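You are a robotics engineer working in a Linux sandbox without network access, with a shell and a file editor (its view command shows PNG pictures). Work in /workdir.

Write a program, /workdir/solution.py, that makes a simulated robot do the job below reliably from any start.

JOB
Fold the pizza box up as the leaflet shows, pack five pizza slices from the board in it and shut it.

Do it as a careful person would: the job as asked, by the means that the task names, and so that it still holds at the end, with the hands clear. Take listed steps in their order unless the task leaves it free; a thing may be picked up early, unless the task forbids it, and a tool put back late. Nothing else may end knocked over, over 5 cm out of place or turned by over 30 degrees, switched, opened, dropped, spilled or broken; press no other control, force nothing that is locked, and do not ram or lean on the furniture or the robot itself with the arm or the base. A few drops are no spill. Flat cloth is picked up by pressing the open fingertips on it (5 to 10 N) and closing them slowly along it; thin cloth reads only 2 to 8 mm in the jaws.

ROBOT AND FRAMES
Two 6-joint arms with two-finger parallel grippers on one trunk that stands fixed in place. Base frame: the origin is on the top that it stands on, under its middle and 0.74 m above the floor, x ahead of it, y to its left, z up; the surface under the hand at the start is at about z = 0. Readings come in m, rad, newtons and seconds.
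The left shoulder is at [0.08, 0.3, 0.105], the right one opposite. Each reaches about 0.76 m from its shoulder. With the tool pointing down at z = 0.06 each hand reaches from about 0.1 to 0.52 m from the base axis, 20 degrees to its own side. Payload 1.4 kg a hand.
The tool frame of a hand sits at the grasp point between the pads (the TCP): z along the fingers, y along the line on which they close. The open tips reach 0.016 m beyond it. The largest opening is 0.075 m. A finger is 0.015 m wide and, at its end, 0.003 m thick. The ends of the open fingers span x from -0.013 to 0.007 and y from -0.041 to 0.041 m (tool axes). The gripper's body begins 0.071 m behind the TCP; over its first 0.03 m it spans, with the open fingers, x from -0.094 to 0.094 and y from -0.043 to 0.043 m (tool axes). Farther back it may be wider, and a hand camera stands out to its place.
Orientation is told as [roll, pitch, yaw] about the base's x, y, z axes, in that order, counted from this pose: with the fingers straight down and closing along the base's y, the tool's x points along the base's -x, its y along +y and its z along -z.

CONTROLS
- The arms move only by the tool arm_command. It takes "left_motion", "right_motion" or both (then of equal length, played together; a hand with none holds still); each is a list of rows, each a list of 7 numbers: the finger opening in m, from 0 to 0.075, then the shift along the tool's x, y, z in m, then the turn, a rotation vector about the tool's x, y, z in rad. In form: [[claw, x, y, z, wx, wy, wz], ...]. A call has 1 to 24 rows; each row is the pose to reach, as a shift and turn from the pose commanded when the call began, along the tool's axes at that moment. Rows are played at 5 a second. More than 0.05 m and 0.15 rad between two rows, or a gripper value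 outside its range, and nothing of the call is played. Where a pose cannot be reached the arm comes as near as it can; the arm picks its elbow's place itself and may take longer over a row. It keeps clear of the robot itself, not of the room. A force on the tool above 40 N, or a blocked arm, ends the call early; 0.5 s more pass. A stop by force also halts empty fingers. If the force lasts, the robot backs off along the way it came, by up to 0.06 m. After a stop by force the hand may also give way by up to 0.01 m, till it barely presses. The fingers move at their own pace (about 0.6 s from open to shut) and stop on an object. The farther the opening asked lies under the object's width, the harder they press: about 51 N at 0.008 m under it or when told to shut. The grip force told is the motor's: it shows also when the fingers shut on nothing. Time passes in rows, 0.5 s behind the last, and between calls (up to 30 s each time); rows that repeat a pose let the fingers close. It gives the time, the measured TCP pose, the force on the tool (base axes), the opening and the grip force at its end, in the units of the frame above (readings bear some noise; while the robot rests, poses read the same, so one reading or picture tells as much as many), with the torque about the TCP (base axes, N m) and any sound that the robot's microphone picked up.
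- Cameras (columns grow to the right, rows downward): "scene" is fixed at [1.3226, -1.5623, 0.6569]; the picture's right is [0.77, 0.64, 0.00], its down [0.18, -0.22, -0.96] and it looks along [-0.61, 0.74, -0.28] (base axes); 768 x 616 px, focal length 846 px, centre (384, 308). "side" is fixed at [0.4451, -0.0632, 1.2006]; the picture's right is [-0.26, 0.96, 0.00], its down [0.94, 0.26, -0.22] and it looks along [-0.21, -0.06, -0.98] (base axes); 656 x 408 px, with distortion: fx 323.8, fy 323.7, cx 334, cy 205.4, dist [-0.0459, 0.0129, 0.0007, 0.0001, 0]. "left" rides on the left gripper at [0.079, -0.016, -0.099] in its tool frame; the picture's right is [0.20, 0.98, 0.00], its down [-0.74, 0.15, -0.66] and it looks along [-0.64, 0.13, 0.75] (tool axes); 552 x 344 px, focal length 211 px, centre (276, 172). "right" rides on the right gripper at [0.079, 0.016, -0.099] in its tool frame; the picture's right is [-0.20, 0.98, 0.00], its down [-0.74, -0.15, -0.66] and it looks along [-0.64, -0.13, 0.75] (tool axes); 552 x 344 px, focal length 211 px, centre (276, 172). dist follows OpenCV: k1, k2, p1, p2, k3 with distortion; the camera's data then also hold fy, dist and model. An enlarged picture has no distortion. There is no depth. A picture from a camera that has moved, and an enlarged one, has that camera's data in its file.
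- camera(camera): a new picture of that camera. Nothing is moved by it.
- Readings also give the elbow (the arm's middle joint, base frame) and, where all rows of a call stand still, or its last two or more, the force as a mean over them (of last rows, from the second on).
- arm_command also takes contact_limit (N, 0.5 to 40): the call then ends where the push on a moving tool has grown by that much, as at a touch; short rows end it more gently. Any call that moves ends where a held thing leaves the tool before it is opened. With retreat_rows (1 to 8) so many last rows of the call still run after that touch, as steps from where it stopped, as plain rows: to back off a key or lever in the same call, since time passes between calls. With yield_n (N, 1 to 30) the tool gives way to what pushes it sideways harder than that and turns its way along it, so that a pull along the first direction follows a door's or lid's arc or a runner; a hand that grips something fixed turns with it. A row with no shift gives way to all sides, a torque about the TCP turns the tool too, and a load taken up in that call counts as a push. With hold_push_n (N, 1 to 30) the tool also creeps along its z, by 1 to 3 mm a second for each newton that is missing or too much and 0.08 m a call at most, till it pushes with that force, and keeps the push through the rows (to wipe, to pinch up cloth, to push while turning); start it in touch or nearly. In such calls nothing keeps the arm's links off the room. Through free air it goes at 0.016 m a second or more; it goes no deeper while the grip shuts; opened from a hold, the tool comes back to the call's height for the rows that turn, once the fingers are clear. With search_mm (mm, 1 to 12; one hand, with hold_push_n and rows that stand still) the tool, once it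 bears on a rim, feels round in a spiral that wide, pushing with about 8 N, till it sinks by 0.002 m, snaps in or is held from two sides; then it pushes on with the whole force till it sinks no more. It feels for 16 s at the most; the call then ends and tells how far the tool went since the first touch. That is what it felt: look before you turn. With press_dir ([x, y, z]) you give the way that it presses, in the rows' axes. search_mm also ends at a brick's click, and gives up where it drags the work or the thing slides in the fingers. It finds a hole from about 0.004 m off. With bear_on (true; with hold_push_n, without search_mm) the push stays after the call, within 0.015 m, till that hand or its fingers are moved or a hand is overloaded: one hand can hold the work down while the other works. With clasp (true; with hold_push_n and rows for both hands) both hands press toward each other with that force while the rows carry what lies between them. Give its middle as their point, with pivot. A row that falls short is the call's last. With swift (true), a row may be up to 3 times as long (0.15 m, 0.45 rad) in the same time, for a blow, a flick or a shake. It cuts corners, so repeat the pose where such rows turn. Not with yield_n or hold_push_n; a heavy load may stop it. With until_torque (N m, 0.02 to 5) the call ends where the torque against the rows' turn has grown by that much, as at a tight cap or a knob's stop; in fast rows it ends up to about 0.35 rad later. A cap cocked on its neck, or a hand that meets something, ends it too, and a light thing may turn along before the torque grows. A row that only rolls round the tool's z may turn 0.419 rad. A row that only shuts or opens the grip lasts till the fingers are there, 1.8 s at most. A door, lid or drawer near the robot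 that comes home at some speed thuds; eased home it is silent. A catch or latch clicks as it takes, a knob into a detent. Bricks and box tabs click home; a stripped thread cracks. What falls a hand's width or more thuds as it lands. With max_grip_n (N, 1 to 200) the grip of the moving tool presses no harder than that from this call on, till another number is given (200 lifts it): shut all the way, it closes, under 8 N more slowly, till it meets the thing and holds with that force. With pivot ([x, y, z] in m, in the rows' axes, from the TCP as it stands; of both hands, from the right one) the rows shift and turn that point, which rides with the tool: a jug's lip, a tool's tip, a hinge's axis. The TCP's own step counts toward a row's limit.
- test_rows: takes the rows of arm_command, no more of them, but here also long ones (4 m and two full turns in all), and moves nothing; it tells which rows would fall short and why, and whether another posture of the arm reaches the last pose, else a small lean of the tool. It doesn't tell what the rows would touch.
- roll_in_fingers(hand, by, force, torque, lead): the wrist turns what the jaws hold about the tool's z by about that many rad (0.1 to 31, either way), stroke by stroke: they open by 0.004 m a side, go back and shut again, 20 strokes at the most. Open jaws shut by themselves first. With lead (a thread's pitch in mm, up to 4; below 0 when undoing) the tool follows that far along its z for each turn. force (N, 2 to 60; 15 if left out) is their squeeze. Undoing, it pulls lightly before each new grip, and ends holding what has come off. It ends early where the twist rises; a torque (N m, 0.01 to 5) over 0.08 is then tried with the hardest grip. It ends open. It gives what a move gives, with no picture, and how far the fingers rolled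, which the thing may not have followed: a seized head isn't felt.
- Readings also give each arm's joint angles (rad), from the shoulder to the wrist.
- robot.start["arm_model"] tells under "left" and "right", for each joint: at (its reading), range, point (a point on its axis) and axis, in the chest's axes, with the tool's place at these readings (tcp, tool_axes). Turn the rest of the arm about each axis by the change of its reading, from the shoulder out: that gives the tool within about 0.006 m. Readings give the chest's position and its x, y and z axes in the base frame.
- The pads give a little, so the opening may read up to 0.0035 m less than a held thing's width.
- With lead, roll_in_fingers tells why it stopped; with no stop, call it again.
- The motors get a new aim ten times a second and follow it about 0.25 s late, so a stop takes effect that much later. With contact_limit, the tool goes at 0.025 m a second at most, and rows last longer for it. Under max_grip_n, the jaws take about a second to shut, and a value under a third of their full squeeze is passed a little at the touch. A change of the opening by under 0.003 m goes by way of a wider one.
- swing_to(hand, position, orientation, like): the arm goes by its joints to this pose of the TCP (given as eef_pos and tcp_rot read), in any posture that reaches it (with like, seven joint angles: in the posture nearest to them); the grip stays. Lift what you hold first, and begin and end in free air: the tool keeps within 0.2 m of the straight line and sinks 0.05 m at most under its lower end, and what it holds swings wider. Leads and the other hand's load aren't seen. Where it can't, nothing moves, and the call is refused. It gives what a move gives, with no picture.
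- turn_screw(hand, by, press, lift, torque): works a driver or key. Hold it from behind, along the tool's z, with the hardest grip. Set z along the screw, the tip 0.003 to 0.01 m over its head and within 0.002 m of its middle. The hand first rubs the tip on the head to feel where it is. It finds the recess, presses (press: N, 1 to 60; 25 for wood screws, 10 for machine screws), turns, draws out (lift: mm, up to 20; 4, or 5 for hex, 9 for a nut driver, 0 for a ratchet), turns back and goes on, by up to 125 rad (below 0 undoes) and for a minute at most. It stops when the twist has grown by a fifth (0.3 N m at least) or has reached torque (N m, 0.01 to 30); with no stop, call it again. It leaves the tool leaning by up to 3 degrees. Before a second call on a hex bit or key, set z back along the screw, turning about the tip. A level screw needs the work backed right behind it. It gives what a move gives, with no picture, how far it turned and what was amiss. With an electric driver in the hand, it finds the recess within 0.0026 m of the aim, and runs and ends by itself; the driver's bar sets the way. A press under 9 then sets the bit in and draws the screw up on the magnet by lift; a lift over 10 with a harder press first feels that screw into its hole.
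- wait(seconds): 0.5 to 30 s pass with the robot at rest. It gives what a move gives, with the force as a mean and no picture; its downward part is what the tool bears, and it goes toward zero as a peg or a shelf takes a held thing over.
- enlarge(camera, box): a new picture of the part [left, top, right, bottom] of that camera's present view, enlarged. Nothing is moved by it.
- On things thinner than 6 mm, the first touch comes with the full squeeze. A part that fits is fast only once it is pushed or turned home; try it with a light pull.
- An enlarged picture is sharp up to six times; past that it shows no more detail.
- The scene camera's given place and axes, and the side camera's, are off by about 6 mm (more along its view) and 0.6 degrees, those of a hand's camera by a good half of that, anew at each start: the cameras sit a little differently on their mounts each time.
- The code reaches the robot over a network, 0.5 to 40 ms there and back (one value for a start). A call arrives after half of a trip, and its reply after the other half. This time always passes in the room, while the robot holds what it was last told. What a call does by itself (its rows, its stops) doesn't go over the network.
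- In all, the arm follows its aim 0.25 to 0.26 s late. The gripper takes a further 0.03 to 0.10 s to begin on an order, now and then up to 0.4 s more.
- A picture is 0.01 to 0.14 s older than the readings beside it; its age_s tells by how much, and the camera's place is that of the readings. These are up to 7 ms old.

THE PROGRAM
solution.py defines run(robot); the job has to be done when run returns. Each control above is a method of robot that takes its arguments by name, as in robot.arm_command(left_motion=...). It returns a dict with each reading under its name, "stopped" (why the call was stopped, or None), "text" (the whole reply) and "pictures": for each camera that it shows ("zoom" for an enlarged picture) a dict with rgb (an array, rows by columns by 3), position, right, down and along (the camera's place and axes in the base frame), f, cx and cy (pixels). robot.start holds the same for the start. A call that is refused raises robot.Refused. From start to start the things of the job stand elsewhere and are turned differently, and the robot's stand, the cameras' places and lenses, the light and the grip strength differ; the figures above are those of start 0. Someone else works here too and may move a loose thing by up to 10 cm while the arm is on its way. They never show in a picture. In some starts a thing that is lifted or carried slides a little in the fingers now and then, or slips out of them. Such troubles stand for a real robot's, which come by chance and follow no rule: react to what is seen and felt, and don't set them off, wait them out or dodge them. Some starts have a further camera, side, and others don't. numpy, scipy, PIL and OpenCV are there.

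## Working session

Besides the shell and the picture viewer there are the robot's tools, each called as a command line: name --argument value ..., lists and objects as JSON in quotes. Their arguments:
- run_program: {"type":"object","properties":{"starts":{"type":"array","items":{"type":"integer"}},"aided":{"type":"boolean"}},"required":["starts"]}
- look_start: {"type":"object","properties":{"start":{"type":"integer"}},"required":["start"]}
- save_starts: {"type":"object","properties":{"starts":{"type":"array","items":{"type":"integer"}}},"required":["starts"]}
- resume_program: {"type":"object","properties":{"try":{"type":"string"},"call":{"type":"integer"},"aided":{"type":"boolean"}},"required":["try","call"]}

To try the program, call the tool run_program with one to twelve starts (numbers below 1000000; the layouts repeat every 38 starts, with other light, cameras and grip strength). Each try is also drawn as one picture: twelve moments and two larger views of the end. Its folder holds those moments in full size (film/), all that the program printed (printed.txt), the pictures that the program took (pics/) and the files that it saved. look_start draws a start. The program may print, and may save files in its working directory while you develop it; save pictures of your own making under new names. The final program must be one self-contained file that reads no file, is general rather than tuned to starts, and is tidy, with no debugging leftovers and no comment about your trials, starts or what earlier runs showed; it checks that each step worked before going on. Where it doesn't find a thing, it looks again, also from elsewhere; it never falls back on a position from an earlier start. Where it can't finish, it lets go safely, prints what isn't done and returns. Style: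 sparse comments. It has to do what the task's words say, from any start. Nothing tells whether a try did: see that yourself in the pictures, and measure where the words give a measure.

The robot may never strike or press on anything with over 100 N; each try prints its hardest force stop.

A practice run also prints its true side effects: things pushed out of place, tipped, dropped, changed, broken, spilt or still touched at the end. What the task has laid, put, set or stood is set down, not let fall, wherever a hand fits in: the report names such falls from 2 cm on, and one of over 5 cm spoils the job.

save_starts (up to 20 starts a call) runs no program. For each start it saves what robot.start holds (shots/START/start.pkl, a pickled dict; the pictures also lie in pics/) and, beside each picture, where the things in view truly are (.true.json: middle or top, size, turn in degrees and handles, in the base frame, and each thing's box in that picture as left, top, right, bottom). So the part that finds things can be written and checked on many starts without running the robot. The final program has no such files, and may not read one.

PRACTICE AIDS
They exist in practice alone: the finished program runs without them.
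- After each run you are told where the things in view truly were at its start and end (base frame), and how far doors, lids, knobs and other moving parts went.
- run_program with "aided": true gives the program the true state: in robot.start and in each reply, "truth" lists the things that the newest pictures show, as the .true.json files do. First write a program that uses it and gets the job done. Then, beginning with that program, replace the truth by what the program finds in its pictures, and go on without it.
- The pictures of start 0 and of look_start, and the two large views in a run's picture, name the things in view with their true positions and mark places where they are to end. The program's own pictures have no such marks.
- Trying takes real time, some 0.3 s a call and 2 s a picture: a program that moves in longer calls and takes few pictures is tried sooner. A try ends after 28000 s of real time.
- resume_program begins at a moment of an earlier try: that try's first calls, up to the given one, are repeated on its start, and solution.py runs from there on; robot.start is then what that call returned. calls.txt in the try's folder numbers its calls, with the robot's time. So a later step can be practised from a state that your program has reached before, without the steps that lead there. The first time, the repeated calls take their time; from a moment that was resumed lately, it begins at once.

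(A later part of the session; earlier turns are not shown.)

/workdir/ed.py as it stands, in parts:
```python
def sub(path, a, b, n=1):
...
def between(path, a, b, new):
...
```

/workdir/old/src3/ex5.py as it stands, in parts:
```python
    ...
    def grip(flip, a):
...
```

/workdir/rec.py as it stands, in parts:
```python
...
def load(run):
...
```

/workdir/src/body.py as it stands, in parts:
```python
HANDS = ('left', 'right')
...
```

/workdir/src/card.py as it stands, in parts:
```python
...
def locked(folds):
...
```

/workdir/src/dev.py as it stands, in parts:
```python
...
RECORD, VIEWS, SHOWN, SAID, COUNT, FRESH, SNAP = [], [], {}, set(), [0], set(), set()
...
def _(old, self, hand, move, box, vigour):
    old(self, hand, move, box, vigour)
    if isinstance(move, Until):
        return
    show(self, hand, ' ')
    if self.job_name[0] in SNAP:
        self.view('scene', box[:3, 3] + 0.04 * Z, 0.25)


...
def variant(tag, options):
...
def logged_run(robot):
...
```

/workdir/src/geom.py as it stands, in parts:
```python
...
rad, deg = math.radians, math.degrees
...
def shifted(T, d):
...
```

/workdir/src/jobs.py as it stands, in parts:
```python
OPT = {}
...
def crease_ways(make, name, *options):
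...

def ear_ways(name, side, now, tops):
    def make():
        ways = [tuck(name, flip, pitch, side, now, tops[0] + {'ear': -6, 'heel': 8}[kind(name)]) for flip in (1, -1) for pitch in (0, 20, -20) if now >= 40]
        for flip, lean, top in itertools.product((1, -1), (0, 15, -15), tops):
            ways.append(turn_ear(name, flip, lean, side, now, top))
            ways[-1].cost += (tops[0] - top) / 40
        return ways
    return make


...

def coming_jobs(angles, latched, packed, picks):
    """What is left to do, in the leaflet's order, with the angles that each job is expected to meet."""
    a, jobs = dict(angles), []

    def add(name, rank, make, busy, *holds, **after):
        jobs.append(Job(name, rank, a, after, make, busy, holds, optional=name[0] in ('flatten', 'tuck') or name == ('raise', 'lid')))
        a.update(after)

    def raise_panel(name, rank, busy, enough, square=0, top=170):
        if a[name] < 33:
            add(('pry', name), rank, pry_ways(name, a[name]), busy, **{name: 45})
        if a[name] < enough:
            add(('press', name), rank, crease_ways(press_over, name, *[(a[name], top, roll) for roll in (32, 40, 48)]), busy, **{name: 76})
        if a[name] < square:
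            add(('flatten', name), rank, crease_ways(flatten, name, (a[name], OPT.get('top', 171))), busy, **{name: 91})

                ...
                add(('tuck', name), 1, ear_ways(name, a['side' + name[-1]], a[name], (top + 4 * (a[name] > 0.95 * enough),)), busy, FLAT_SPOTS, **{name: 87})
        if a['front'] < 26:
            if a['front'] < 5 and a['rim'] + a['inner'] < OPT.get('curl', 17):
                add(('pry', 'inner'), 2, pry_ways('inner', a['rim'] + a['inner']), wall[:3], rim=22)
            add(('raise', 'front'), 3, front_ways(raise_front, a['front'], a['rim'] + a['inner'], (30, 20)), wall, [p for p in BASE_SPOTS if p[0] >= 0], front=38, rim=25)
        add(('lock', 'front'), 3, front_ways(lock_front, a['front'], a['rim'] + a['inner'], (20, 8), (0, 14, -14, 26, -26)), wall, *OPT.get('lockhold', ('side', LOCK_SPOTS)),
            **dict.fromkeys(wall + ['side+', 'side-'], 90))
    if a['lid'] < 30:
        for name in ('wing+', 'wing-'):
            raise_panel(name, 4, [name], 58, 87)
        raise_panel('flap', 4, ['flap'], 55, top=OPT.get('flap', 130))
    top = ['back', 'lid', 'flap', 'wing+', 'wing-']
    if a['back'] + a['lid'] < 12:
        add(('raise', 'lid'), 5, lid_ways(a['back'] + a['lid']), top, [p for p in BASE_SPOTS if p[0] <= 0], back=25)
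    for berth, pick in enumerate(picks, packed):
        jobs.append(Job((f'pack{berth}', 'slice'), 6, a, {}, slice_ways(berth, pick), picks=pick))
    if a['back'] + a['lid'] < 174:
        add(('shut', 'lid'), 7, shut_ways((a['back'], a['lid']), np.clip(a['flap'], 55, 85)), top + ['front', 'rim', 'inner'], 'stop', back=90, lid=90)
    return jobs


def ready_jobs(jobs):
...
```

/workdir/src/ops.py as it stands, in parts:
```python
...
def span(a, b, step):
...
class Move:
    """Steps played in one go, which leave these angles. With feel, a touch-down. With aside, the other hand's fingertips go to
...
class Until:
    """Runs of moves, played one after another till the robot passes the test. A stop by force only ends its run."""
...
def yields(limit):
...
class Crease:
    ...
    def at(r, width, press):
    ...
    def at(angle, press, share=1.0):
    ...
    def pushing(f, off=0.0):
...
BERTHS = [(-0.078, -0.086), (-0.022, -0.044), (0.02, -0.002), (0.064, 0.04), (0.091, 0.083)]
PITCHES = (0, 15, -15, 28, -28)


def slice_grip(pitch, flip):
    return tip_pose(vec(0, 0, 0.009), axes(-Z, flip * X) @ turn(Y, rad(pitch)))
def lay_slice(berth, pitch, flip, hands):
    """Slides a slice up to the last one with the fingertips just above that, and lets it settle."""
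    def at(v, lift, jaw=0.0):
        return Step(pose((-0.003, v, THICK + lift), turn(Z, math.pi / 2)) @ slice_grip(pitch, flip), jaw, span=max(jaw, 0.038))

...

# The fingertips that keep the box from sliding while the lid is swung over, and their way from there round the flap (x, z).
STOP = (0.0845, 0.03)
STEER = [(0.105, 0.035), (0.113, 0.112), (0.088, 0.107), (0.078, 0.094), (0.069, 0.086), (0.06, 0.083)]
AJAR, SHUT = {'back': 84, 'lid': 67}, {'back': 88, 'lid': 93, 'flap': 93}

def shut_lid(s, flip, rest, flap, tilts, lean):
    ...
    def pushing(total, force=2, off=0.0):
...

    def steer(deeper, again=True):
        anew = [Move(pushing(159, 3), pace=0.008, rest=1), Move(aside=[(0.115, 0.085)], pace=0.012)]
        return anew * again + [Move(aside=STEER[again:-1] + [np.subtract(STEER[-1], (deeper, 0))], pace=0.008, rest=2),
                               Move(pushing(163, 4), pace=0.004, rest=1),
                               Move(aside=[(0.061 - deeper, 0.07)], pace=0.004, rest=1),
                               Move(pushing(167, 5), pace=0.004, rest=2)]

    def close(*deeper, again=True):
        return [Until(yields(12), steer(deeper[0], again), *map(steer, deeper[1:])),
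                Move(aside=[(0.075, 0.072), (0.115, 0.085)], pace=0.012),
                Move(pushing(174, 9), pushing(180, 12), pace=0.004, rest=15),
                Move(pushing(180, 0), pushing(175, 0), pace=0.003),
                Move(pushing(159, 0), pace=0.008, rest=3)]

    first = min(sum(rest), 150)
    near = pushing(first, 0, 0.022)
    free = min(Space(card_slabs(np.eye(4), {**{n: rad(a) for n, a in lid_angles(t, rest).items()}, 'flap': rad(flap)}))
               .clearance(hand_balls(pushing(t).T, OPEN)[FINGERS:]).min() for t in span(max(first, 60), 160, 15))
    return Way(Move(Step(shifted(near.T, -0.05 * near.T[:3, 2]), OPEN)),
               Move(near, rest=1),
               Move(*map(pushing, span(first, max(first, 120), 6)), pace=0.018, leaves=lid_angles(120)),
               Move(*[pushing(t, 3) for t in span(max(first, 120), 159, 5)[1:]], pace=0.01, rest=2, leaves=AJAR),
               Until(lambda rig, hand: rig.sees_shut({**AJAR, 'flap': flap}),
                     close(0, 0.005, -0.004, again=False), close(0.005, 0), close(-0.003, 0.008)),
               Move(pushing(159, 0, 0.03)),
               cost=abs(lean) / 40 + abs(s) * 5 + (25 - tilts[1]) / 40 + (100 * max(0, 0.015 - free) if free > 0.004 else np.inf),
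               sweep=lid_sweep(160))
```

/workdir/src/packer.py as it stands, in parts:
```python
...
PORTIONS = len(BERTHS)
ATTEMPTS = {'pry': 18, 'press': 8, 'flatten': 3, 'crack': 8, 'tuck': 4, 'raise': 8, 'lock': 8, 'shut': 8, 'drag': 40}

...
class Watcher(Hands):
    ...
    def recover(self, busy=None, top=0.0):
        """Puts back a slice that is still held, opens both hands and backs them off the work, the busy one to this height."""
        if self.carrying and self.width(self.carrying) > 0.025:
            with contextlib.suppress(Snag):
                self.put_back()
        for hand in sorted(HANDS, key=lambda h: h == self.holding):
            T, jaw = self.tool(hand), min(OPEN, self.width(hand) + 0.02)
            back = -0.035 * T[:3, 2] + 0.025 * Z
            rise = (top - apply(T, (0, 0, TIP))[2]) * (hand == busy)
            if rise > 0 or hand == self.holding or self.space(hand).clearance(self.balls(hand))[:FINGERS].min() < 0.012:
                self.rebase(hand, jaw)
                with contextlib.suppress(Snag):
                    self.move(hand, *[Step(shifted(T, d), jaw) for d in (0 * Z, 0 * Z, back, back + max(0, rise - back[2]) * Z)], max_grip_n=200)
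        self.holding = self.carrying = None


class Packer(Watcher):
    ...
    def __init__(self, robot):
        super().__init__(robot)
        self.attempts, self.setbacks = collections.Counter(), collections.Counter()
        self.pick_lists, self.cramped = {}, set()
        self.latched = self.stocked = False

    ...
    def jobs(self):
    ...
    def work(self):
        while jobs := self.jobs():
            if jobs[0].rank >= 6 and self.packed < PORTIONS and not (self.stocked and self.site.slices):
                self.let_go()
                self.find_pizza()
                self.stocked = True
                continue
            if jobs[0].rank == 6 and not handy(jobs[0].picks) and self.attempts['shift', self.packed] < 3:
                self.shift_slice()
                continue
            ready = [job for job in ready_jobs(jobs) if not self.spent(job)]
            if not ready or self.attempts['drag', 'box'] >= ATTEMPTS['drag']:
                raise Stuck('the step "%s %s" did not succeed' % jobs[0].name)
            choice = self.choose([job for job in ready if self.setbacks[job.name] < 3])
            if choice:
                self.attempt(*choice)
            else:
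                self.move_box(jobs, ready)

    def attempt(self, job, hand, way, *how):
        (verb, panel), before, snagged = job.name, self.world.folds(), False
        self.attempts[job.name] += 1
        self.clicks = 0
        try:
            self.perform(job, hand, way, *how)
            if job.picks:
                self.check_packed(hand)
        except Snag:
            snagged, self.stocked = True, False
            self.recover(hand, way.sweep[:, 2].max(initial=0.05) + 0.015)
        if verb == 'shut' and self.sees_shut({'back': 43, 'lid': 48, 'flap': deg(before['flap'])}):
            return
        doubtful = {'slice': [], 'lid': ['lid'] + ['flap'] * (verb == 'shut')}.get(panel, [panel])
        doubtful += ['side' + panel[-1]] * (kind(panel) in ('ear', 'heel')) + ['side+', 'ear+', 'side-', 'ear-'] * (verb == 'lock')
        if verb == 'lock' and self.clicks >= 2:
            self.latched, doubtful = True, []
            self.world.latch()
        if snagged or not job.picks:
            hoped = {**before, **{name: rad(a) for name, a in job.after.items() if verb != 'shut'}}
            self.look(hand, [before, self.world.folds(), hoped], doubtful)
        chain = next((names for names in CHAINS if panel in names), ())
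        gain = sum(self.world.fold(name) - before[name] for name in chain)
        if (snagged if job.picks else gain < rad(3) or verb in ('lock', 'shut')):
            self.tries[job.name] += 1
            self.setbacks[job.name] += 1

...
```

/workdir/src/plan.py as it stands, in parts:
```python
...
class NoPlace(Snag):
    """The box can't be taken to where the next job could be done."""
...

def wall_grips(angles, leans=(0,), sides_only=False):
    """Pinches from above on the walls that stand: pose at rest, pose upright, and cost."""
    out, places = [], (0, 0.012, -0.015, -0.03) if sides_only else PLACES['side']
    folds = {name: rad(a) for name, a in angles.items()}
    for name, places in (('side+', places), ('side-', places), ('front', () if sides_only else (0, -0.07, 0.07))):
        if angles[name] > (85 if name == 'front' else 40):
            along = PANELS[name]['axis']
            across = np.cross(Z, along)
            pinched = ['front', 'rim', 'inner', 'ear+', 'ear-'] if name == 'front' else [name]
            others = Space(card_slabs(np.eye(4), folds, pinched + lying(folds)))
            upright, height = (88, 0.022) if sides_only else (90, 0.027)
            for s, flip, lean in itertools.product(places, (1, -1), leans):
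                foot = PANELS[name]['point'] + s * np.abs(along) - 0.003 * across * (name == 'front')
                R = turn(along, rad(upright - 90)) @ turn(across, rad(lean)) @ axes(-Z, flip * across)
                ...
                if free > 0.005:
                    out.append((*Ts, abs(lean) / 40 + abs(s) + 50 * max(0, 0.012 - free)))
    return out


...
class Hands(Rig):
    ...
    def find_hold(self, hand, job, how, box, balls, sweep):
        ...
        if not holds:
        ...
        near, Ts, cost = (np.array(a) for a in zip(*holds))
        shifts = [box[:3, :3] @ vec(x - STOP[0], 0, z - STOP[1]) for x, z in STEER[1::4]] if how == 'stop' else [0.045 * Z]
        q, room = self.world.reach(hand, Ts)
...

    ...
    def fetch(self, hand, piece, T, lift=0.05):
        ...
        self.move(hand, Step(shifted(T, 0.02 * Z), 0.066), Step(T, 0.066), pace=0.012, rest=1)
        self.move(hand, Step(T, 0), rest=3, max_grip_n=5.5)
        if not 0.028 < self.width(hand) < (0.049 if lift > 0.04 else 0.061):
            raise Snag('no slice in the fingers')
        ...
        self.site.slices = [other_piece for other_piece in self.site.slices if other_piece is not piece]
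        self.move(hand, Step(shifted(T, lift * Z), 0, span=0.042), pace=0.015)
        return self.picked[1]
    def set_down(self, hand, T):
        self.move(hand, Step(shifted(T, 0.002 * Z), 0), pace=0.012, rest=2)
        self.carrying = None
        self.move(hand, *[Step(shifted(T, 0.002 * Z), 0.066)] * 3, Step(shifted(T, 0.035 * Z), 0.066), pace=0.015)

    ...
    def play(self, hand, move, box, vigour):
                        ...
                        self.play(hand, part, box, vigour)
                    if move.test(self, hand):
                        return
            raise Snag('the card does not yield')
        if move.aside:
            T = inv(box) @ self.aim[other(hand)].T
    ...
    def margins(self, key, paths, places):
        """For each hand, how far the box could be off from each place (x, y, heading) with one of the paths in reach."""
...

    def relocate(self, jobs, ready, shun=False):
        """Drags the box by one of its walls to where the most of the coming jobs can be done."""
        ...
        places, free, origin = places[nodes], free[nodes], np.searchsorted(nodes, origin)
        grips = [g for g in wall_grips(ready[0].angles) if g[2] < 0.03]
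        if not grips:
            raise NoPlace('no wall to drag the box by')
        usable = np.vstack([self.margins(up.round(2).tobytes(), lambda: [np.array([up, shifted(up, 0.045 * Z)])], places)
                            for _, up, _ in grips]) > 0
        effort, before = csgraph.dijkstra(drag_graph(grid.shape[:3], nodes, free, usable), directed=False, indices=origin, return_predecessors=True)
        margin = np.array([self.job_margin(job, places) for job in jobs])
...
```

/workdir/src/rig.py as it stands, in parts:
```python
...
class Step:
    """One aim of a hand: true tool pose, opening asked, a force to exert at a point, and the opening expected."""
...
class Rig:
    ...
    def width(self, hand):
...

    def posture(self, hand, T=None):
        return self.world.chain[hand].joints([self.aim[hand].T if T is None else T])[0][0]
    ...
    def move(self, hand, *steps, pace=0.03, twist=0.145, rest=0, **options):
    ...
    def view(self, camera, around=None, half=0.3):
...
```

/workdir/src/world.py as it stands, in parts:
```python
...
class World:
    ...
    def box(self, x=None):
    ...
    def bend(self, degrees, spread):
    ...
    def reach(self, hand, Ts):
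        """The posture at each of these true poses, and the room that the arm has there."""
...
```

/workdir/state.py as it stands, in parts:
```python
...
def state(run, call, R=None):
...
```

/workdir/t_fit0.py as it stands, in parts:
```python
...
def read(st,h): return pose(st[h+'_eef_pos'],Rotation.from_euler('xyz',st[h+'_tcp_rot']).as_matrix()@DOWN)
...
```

View /workdir/pics/m.png

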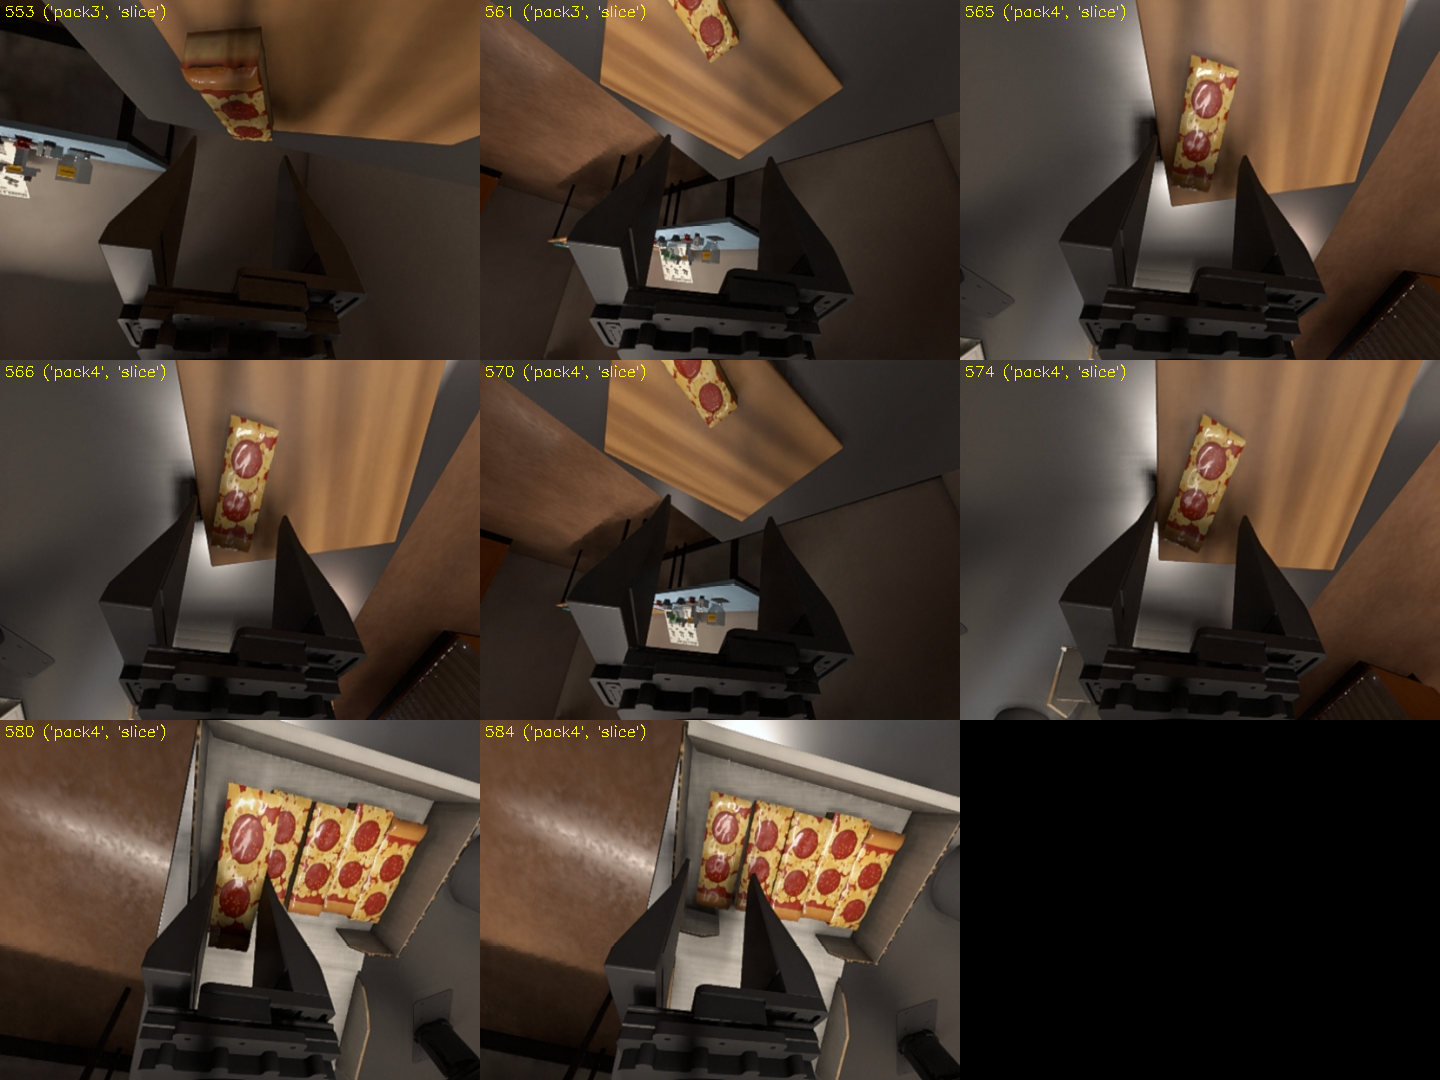

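```bash
cd /workdir && for f in runs/04[5678]_start*/log.txt; do x=$(grep -A3 "^# ('pack" $f | grep "tip=" | awk 'NR%2==1{print $3 "/" $6}' | sed 's/w=//;s/g=//' | tr '\n' ' '); [ -n "$x" ] && echo ${f:5:12} $x; done; grep -n -B1 "no slice" runs/047_start5/log.txt
```

```text
045_start39/ 33/8 35/6 33/6 34/6 35/5
045_start41/ 34/6 33/6 35/5 34/6 35/6
045_start43/ 33/7 34/8 34/7 33/7 35/5
045_start49/ 35/5 34/7 33/6 34/6 35/5
045_start52/ 34/6 35/6 34/6 35/6 35/5
045_start77/ 35/6 33/6 35/5 37/4 35/6
045_start90/ 34/6 34/6 33/7 34/7 err/-1.3] 33/8
046_start2/l 35/5 35/6 35/5 33/6 35/5
046_start3/l 32/9 34/8 34/5 33/7 33/6
047_start0/l 35/5 34/7 35/5 34/7 35/5
047_start10/ 34/6 35/4 34/5 31/6 35/5
047_start12/ 35/6 35/5 35/5 35/5 34/5
047_start14/ 35/5 34/6 33/7 35/6 35/5
047_start17/ 33/6 34/6 34/6 35/5 34/6
047_start19/ 35/5 36/4 34/6 35/5 35/5
047_start2/l 35/6 35/5 35/5 34/7 34/7
047_start3/l 34/5 34/6 35/6 34/5 35/5
047_start44/ 35/5 33/7 34/5 34/6 34/5
047_start5/l 34/5 34/5 34/7 35/5 34/5
048_start39/ 34/6 34/6 34/7 34/7 33/6
048_start42/ 34/6 33/7 34/7 34/7 35/4
048_start45/ 33/7 35/6 33/6 36/3 34/6
048_start46/ 34/7 34/6 36/4 32/6 34/6
048_start47/ 33/6 34/6 36/4 34/6 35/5
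048_start48/ 33/6 33/7 37/3 36/4 33/8
048_start49/ 33/7 32/7 34/6 34/6 34/7
048_start53/ 36/4 33/7 34/6 36/3 34/6
048_start54/ 34/6 34/7 33/8 36/4 33/7
048_start55/ 34/6 32/8 33/7 37/4 32/7
048_start56/ 34/6 33/7 35/5 34/7 35/5
323-# ('pack0', 'slice') left cost 0.7 call 469 t=882 cpu 173
324:SNAG no slice in the fingers
```

```bash
cd /workdir && python3 t_sl.py 047_start5 884 935 left | cut -c1-200; python3 - <<'E'
import pickle,numpy as np
for run in ('047_start5','047_start2','048_start48'):
    d=pickle.load(open(f'/workdir/runs/{run}/rec.pkl','rb')); out=[]; prev={}
    for r in d['record']:
        for h in ('left','right'):
            m=r['args'].get(h+'_motion')
            if m:
                if 0.02<m[-1][0]<0.07 and prev.get(h,0)>m[-1][0]+0.005 and len(m)>5 and m[-5][0]==m[-1][0]: out.append((round((r['reply'][h+'_width']-m[-1][0])*1e3,1),r['reply'][h+'_gripper_force']))
                prev[h]=m[-1][0]
    print(run,out[:30])
E
```

```text
323 885.5 arm_c ['r'] 200 p [394 355 186] w 75.0 g 0.0 F [1 0 0] 390,374,22/20 510,287,22/20 578,335,22/20 449,423,22/20 512,468,22/20
324 888.7 arm_c ['l'] 200 p [501 287  94] w 66.1 g 0.1 F [-4  1 -1] 
325 891.0 arm_c ['l']  p [499 289  45] w 66.1 g 0.0 F [ 0 -1  1] 
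326 896.3 arm_c ['l'] 6.5 p [501 291  46] w 0.0 g 44.2 F [ 2 -2  3] 390,374,22/20 527,301,21/20 578,335,22/20 449,423,22/20 512,468,22/20
327 898.1 arm_c ['l'] 200 p [499 286 103] w 19.8 g 0.1 F [ 0  0 -1] 390,374,22/20 532,305,22/20 578,335,22/20 449,423,22/20 512,468,22/20
328 899.1 swing []  p [496 287 103] w 19.8 g 0.1 F [ 5 -1  0] 
329 902.3 arm_c ['l'] 200 p [398 351 179] w 74.7 g 0.1 F [4 1 2] 
330 906.3 arm_c ['l'] 200 p [520 309  72] w 66.1 g 0.0 F [-3  0 -1] 
331 908.2 arm_c ['l']  p [522 306  38] w 66.1 g 0.0 F [0 0 1] 
332 911.3 arm_c ['l'] 6.5 p [524 305  38] w 35.0 g 5.3 F [0 2 3] 390,374,22/20 530,304,22/20 579,337,22/20 449,423,22/20 512,468,22/20
333 912.4 arm_c ['l']  p [525 305  68] w 35.0 g 4.6 F [ 0  1 -2] 531,304,52/20 512,468,22/20 580,337,22/20 449,423,22/20 390,374,22/20
334 914.0 arm_c ['l']  p [467 272  69] w 35.0 g 4.9 F [ 3 -1  1] 472,270,53/20 512,468,22/20 580,337,22/20 449,423,22/20 390,374,22/20
335 915.5 arm_c ['l']  p [468 271  40] w 35.0 g 5.4 F [-1  1  1] 474,269,25/20 512,468,22/20 580,337,22/20 449,423,22/20 390,374,22/20
336 917.4 arm_c ['l']  p [473 271  70] w 66.1 g 0.1 F [ 0  0 -1] 473,269,22/20 512,468,22/20 580,337,22/20 449,423,22/20 390,374,22/20
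337 919.8 arm_c ['l'] 200 p [402 352 179] w 75.0 g 0.1 F [ 1 -1 -2] 
338 924.7 arm_c ['l'] 200 p [442 432  88] w 66.1 g 0.0 F [-4 -1 -1] 
339 926.9 arm_c ['l']  p [441 430  39] w 66.1 g 0.1 F [-1  0  1] 
340 930.2 arm_c ['l'] 6.5 p [443 430  37] w 34.2 g 6.0 F [-1  0  0] 473,269,22/20 512,468,22/20 580,337,22/20 449,422,22/20 390,374,22/20
341 931.5 arm_c ['l']  p [446 431  84] w 34.2 g 5.0 F [ 0  0 -2] 473,269,22/20 452,423,68/20 580,337,22/20 512,468,22/20 390,374,22/20
[(472, 'le', 889), (476, 'le', 898), (477, 'sc', 898), (480, 'le', 902), (481, 'sc', 902), (483, 'le', 906), (491, 'le', 920), (492, 'sc', 920), (494, 'le', 925)]
047_start5 [(1.0, 4.0), (0.2, 3.5), (-0.3, 0.0), (-0.7, 0.1), (0.1, 0.1), (0.1, 0.0), (0.1, 0.0), (-0.2, 0.0), (-0.3, 0.1), (0.1, 0.1), (-0.1, 0.1)]
047_start2 [(0.0, 0.0), (-0.2, 0.1), (-0.1, 0.0), (0.0, 0.0), (-0.1, 0.1), (0.2, 0.0)]
048_start48 [(0.6, 4.7), (0.1, 0.1), (-0.5, 0.1), (-0.2, 0.0), (0.1, 0.0), (-0.3, 0.1), (-0.3, 0.1)]
```

```bash
cd /workdir && cat ed.py build.sh fk.sh; python3 - <<'E'
from ed import *
sub('ops', """STEER = [(0.105, 0.035), (0.113, 0.112), (0.088, 0.107), (0.078, 0.094), (0.069, 0.086), (0.06, 0.083)]
""", """STEER = [(0.105, 0.035), (0.108, 0.089), (0.088, 0.074), (0.074, 0.068), (0.061, 0.066), (0.061, 0.06), (0.06, 0.054), (0.06, 0.048)]
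""")
sub('ops', "and their way from there round the flap (x, z).", "and their way round the flap and behind the wall (x, z).")
between('ops', "    def steer(deeper, again=True):", "    first = min(sum(rest), 150)", """    def steer(off, again=True):
        path = [np.add(spot, off) for spot in STEER]
        moves = [Move(aside=AWAY, pace=0.012), Move(pushing(155, 3), pushing(162, 3), pace=0.008, rest=1)] * again
        moves.append(Move(aside=path[again:5], pace=0.008, rest=1))
        for total, spot in zip((164.5, 167, 169), path[5:]):
            moves += [Move(pushing(total, 3), pace=0.004), Move(aside=[spot], pace=0.004)]
        return moves + [Move(pushing(174, 5), pace=0.004, rest=2)]

    def close(*offs, again=True):
        return [Until(yields(13), steer(offs[0], again), *map(steer, offs[1:])),
                Move(aside=AWAY, pace=0.012),
                Move(pushing(180, 12), pace=0.004, rest=15),
                Move(pushing(180, 0), pushing(175, 0), pace=0.003),
                Move(pushing(159, 0), pace=0.008, rest=3)]

""")
sub('ops', "AJAR, SHUT =", "AWAY = [(0.066, 0.06), (0.078, 0.072), (0.115, 0.085)]\nAJAR, SHUT =")
sub('ops', "span(max(first, 120), 159, 5)", "span(max(first, 120), 162, 5)")
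sub('ops', "close(0, 0.005, -0.004, again=False), close(0.005, 0), close(-0.003, 0.008)),",
    "close((0, 0), (0, 0.005), (-0.004, -0.002), again=False), close((-0.003, 0), (0.003, 0.003)), close((0.003, 0), (0, 0))),")
sub('plan', "STEER[1::4]", "STEER[1::3]")
# slices by position
sub('ops', "PITCHES = (0, 15, -15, 28, -28)\n", "PITCHES = (0, 15, -15, 28, -28)\n# Slices are soft: they are held at this opening, not with the jaws told to shut.\nSNUG = 0.035\n")
sub('ops', "    def at(v, lift, jaw=0.0):", "    def at(v, lift, jaw=SNUG):")
sub('plan', "self.move(hand, Step(T, 0), rest=3, max_grip_n=5.5)", "self.move(hand, Step(T, SNUG), rest=3, max_grip_n=6)")
sub('plan', "if not 0.028 < self.width(hand) < (0.049 if lift > 0.04 else 0.061):", "if not self.gripping(hand) or self.width(hand) > (0.049 if lift > 0.04 else 0.061):")
s=open('src/plan.py').read()
s=s.replace(", 0, span=0.042)", ", SNUG, span=0.042)").replace("Step(shifted(T, 0.002 * Z), 0), pace=0.012, rest=2)","Step(shifted(T, 0.003 * Z), SNUG), pace=0.012, rest=2)").replace("Step(shifted(T, 0.002 * Z), 0.066)]","Step(shifted(T, 0.003 * Z), 0.066)]")
open('src/plan.py','w').write(s)
sub('rig', "    def posture(self", "    def gripping(self, hand):\n        return self.now[hand + '_gripper_force'] > 1\n\n    def posture(self")
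sub('packer', "self.width(self.carrying) > 0.025", "self.gripping(self.carrying)")
sub('plan', """                    if move.test(self, hand):
                        return
""", """                    if move.test(self, hand):
                        return
                box[:2] = self.world.box()[:2]
""")
# shut only when seen shut
sub('jobs', "def coming_jobs(angles, latched, packed, picks):", "def coming_jobs(angles, latched, packed, picks):")
sub('jobs', """    if a['back'] + a['lid'] < 174:
        add(('shut', 'lid')""", """    add(('shut', 'lid')""")
sub('packer', "        while jobs := self.jobs():\n", "        while not self.closed:\n            jobs = self.jobs()\n")
sub('packer', "self.latched = self.stocked = False", "self.latched = self.stocked = self.closed = False")
sub('packer', """'flap': deg(before['flap'])}):
            return""", """'flap': deg(before['flap'])}):
            self.closed = True
            return""")
sub('jobs', """        raise_panel('flap', 4, ['flap'], 55, top=OPT.get('flap', 130))
""", """        # The flap is left short of square, so that it wedges the lid shut; it comes last, as the work on the wings bends it back.
        raise_panel('flap', 4.5, ['flap'], 58, top=146)
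        if a['flap'] < 73:
            add(('trim', 'flap'), 4.5, press_ways('flap', a['flap'], 150), ['flap'], flap=78)
""")
sub('jobs', "crease_ways(press_over, name, *[(a[name], top, roll) for roll in (32, 40, 48)])", "press_ways(name, a[name], top)")
sub('jobs', "def ear_ways(", "def press_ways(name, now, top):\n    return crease_ways(press_over, name, *[(now, top, roll) for roll in (32, 40, 48)])\n\n\ndef ear_ways(")
sub('jobs', "name[0] in ('flatten', 'tuck')", "name[0] in ('flatten', 'tuck', 'trim')")
sub('packer', "'flatten': 3,", "'flatten': 3, 'trim': 2,")
# drag grips
sub('plan', """        grips = [g for g in wall_grips(ready[0].angles) if g[2] < 0.03]
        if not grips:
            raise NoPlace('no wall to drag the box by')
        usable = np.vstack([self.margins(up.round(2).tobytes(), lambda: [np.array([up, shifted(up, 0.045 * Z)])], places)
                            for _, up, _ in grips]) > 0
""", """        grips = self.drag_grips(ready[0].angles, places[[origin]])
        usable = np.vstack([self.can_drag(grip, places) for grip in grips])
""")
sub('plan', "    def relocate(self", """    def can_drag(self, grip, places):
        return self.margins(grip[1].round(2).tobytes(), lambda: [np.array([grip[1], shifted(grip[1], 0.045 * Z)])], places) > 0

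    def drag_grips(self, angles, here):
        \"\"\"The walls' middles, and a slanted grip if none of them is in reach here.\"\"\"
        grips = [grip for grip in wall_grips(angles) if grip[2] < 0.03]
        if not any(self.can_drag(grip, here).any() for grip in grips):
            slanted = sorted(wall_grips(angles, (0, 18, -18, 32, -32), bends=(0, 18, -15)), key=lambda grip: grip[2])
            near = (grip for grip in slanted if max(self.world.reach(hand, [self.world.box() @ grip[1]])[1][0] for hand in HANDS) > 0.1)
            grips += itertools.islice((grip for grip in near if self.can_drag(grip, here).any()), 2)
        if not grips:
            raise NoPlace('no wall to drag the box by')
        return grips

    def relocate(self""")
sub('plan', "def wall_grips(angles, leans=(0,), sides_only=False):", "def wall_grips(angles, leans=(0,), sides_only=False, bends=(0,)):")
sub('plan', """            upright, height = (88, 0.022) if sides_only else (90, 0.027)
            for s, flip, lean in itertools.product(places, (1, -1), leans):
""", """            for s, flip, lean, bend in itertools.product(places, (1, -1), leans, (0,) if locked(folds) else bends):
                upright, height = (88, 0.022) if sides_only else (90 + bend, 0.027)
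""")
sub('plan', "out.append((*Ts, abs(lean) / 40 + abs(s) + 50", "out.append((*Ts, abs(lean) / 40 + abs(bend) / 25 + abs(s) + 50")
E
grep -n "Step(T, 0\|, 0)" src/plan.py | grep -v "pose\|np\.\|vec" | cut -c1-160; cat fake.py
```

```text
def sub(path, a, b, n=1):
    path = '/workdir/src/' + path + '.py'
    s = open(path).read()
    assert s.count(a) >= 1, (path, a[:80])
    open(path, 'w').write(s.replace(a, b) if n == 0 else s.replace(a, b, n))
def between(path, a, b, new):
    path = '/workdir/src/' + path + '.py'
    s = open(path).read()
    i = s.index(a); j = s.index(b, i) if b else len(s)
    open(path, 'w').write(s[:i] + new + s[j:])
#!/bin/bash
cd /workdir; : > solution.py; for f in geom kin card body world space rig ops site plan jobs sight packer "$@"; do cat src/$f.py >> solution.py; done; python3 -m py_compile solution.py
#!/bin/bash
for n in "$@"; do OMP_NUM_THREADS=1 timeout 900 python3 fake.py $n > f$n.txt 2>&1; done
5:           for lean, side in ((0, 0), (12, 0), (24, 0), (34, 0), (0, 25), (0, -25), (20, 25), (20, -25), (32, 18), (32, -18))
244:            self.move(hand, Step(near, jaw), Step(T, 0), rest=5, max_grip_n=40)
248:            self.move(hand, Step(near, 0), Step(T, 0), pace=0.015, rest=1)
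250:            self.feel(hand, Step(T, 0), (0, 0, TIP), THICK, 15)
279:        self.move(hand, Step(shifted(T, 0.02 * Z), 0.066), Step(T, 0.066), pace=0.012, rest=1)
306:        things = Space([(T, SLICE * (-1, -1, 0), SLICE) for T in rest] + card_slabs(self.world.box(), self.world.folds()))
486:        self.move(hand, *[Step(T, 0) for T in Ts], pace=0.02, twist=0.1, rest=1)
"""Kinematic stand-in for the robot, to test the planning."""
import pickle, sys, json, glob, time
for f in 'geom kin card body world space rig ops site plan jobs sight packer'.split():
    exec(compile(open(f'/workdir/src/{f}.py').read(), f'src/{f}.py', 'exec'))
np.set_printoptions(suppress=True, precision=1, linewidth=200)
def things(n):
    T = {}; sl = {}
    for f in glob.glob(f'/workdir/shots/{n}/pics/*.true.json'):
        for t in json.load(open(f))['things']:
            T[t['name']] = t
            if t['name'] == 'pizza slice': sl[tuple(t['centre'])] = t
    return T, list(sl.values())
class Fake:
    class Refused(Exception): pass
    def __init__(self, n):
        self.start = pickle.load(open(f'/workdir/shots/{n}/start.pkl', 'rb'))
        self.chain = {h: Chain(self.start, h) for h in HANDS}
        self.T = {h: read_pose(self.start, h) for h in HANDS}
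        self.w = {h: 0.075 for h in HANDS}
        self.t = 0
    def reply(self):
        r = dict(stopped=None, text='heard: click, click', time=self.t)
        for h in HANDS:
            r[h + '_eef_pos'] = self.T[h][:3, 3]; r[h + '_tcp_rot'] = Rotation.from_matrix(self.T[h][:3, :3] @ DOWN).as_euler('xyz')
            r[h + '_joint angles'] = np.insert(self.chain[h].joints([self.T[h]])[0][0], 2, 0)
            r[h + '_width'] = self.w[h]; r[h + '_force'] = np.zeros(3); r[h + '_gripper_force'] = 0
        return r
    def arm_command(self, **a):
        for h in HANDS:
            if h + '_motion' in a:
                row = a[h + '_motion'][-1]
                self.T[h] = self.T[h] @ pose(row[1:4], turn(row[4:], 1.0)); self.w[h] = max(row[0], 0.042 if a.get('max_grip_n') == 5.5 else 0.003)
                self.t += 0.5 + 0.2 * len(a[h + '_motion'])
        return self.reply()
    def swing_to(self, hand, position, orientation, like):
        self.T[hand] = pose(position, Rotation.from_euler('xyz', orientation).as_matrix() @ DOWN)
        return self.reply()
class Sim(Packer):
    def feel(self, hand, step, spot, height, stay=0):
        self.move(hand, step); return 0.0
    def check_box(self, hand): return self.world.box()
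    def check_slice(self, hand, piece): return piece
    def check_packed(self, hand): self.packed += 1
    def sees_shut(self, o):
        self.world.bend(SHUT, 0); return True
    def find_pizza(self):
        if not self.site.slices: raise Stuck('no pizza')
    def look(self, hand, likely, doubtful):
        if len(likely) > 1:
            for name, a in (likely[0] if self.failed else likely[2]).items():
                if self.job.name[0] == 'crack' and name == self.job.name[1] and not self.failed: a = likely[1][name]
                self.world.assume(self.world.index(name), a, 0)
    def bring_nearer(self, piece):
        t = time.process_time(); self.save('a')
        try: spot = super().bring_nearer(piece)
        except Snag as e:
            print('SNAG', e); raise
        self.site.slices.append(spot); print('nearer', (piece[:2, 3] * 1e3).round(), (spot[:2, 3] * 1e3).round(), f'cpu {time.process_time() - t:.1f}')
    def save(self, tag):
        pickle.dump((self.world.x, self.site.slices, self.robot.T, self.robot.w, self.holding, self.packed), open(f'/workdir/fail{self.n}{tag}.pkl', 'wb'))
    def perform(self, *a):
        try: super().perform(*a)
        except Snag as e:
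            self.failed = True; print('SNAG', e, end=' '); raise
    def attempt(self, job, hand, way, *a):
        self.job, self.failed, t = job, False, time.process_time(); self.save('a')
        super().attempt(job, hand, way, *a)
        print(f'{job.name[0]} {job.name[1]} {hand[0]} cost {way.cost:.1f} t={self.now["time"]:.0f} cpu {time.process_time() - t:.1f}', flush=True)
        if self.failed: __import__('shutil').copy(f'/workdir/fail{self.n}a.pkl', f'/workdir/fail{self.n}.pkl')
    def relocate(self, jobs, ready, shun):
        t = time.process_time(); self.save('a')
        try: h = super().relocate(jobs, ready, shun)
        except Snag as e:
            print('SNAG', e, [j.name for j in ready], flush=True); __import__('shutil').copy(f'/workdir/fail{self.n}a.pkl', f'/workdir/fail{self.n}.pkl')
            if isinstance(e, NoPlace) and not shun and ready[0].name in self.cramped: raise Stuck(f'no place {ready[0].name}')
            raise
        print(f'#{h[0]}', *(self.world.x[:3] * [1e3, 1e3, 57.3]).round().astype(int), f'cpu {time.process_time() - t:.1f}', flush=True)
def setup(n):
    T, sl = things(n)
    g = Sim(Fake(n)); g.n = n
    b = T.get('board') or dict(centre=np.mean([t['centre'] for t in sl], 0), yaw=sl[0]['yaw'])
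    g.site = Site(*pickle.load(open('/workdir/tables.pkl', 'rb'))[n], flat_pose(*b['centre'][:2], rad(b['yaw'])), [pose(vec(*t['centre']) - 0.01 * Z, turn(Z, rad(t['yaw']))) for t in sl])
    g.packed = 5 - len(sl)
    g.world.put_box(flat_pose(*T['pizza box']['centre'][:2], rad(T['pizza box']['yaw'] - 90)))
    return g
def restore(n):
    g = setup(n)
    g.world.x, g.site.slices, g.robot.T, g.robot.w, g.holding, g.packed = pickle.load(open(f'/workdir/fail{n}.pkl', 'rb'))
    g.now = g.robot.reply()
    for h in HANDS: g.rebase(h, g.robot.w[h])
    return g
if __name__ == '__main__':
    g = (restore if sys.argv[2:] else setup)(int(sys.argv[1]))
    try:
        g.work(); print('DONE', round(g.now['time']), 'drags', g.attempts['drag', 'box'], 'cpu', round(time.process_time()))
    except Stuck as e:
        print('STUCK', e)
```

```bash
cd /workdir && python3 - <<'E'
from ed import *
sub('ops', "    first = min(sum(rest), 150)\n", "    first, rest = min(sum(rest), 150), np.minimum(rest, (60, 55))\n")
sub('jobs', """        for name in ('wing+', 'wing-'):
            raise_panel(name, 4, [name], 58, 87)
""", """        slack = 6 * (a['back'] > 8)
        for name in ('wing+', 'wing-'):
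            raise_panel(name, 4, [name], 58, 87 - slack)
""")
sub('jobs', "if a['flap'] < 73:", "if a['flap'] < 73 - slack:")
sub('dev', """    if self.job_name[0] in SNAP:
""", """    if move.aside is AWAY:
        for h in HANDS:
            self.view(h)
    if self.job_name[0] in SNAP:
""")
s=open('fake.py').read()
s=s.replace("r[h + '_gripper_force'] = 0","r[h + '_gripper_force'] = 4 * (self.w[h] == SNUG)")
open('fake.py','w').write(s)
E
cat > t_s51.py <<'E'
exec(open('state.py').read())
p=state('048_start51',98)
p.world.x[:3]=0.474,-0.218,rad(-4); p.world.bend({'side-':81},0.01)
p.drag=lambda hand,grip,places,free: print(hand,grip[2],places[[0,-1]]*[1e3,1e3,57.3],len(places))
jobs=p.jobs(); t=time.time(); p.relocate(jobs,ready_jobs(jobs)); print(time.time()-t)
E
ls shots | tr '\n' ' '; (./fk.sh 4 &) ; python3 t_s51.py; ./fk.sh 18; sleep 5; tail -n 22 f4.txt f18.txt
```

```text
0 1 10 11 12 13 14 15 16 17 18 19 2 3 4 5 6 7 8 9 right 0.45 [[ 474. -218.   -4.]
 [ 374. -258.   -4.]] 8
17.332664966583252
==> f4.txt <==
flatten side- r cost 0.0 t=76 cpu 0.0
crack heel- r cost 0.0 t=96 cpu 0.1
#r 362 -283 109 cpu 16.7
crack heel+ r cost 0.0 t=138 cpu 0.1
crack ear+ r cost 0.4 t=160 cpu 0.1
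#r 282 -343 89 cpu 12.0
crack ear- r cost 0.0 t=196 cpu 0.1
pry inner r cost 0.0 t=211 cpu 0.1
raise front l cost 0.0 t=228 cpu 0.1
#r 342 -203 79 cpu 6.9
lock front l cost 1.3 t=273 cpu 0.1
pry wing- r cost 0.0 t=291 cpu 0.2
press wing- r cost 0.4 t=309 cpu 0.0
flatten wing- r cost 0.0 t=321 cpu 0.0
#r 342 -303 -161 cpu 6.5
#r 362 -403 -71 cpu 6.8
pry wing+ r cost 0.0 t=364 cpu 0.1
press wing+ r cost 0.4 t=378 cpu 0.0
flatten wing+ r cost 0.0 t=389 cpu 0.0
pry flap r cost 0.0 t=403 cpu 0.0
press flap r cost 0.3 t=417 cpu 0.0
#r 322 -363 179 cpu 6.8

==> f18.txt <==
pry wing+ l cost 0.0 t=293 cpu 0.1
press wing+ l cost 0.4 t=307 cpu 0.0
flatten wing+ l cost 0.0 t=318 cpu 0.0
#r 238 -60 176 cpu 9.2
#l 218 80 106 cpu 6.7
pry wing- r cost 0.0 t=363 cpu 0.0
press wing- r cost 0.4 t=377 cpu 0.0
flatten wing- r cost 0.0 t=389 cpu 0.0
pry flap r cost 0.0 t=402 cpu 0.0
press flap r cost 0.3 t=415 cpu 0.0
#l 258 20 136 cpu 7.9
raise lid r cost 1.2 t=443 cpu 0.1
pack0 slice l cost 0.8 t=462 cpu 0.1
pack1 slice l cost 0.4 t=482 cpu 0.1
nearer [610. 375.] [444. 339.] cpu 0.2
pack2 slice l cost 0.0 t=514 cpu 0.1
nearer [577. 445.] [429. 373.] cpu 0.1
pack3 slice l cost 0.0 t=546 cpu 0.1
nearer [637. 303.] [444. 339.] cpu 0.1
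pack4 slice l cost 0.3 t=577 cpu 0.1
shut lid r cost 0.7 t=617 cpu 0.1
DONE 617 drags 3 cpu 55
```

```bash
cd /workdir && cat > src/e18.py <<'E'


def run(robot):
    variant('e33', [dict(limit=1700), dict(no_side=1, limit=1700), dict(limit=1700)])
    SNAP.update(['shut'])
    logged_run(robot)
E
./build.sh dev e18 && tail -n 3 f4.txt
```

```text
pack4 slice l cost 1.1 t=571 cpu 0.1
shut lid r cost 1.1 t=610 cpu 0.2
DONE 610 drags 7 cpu 87
```

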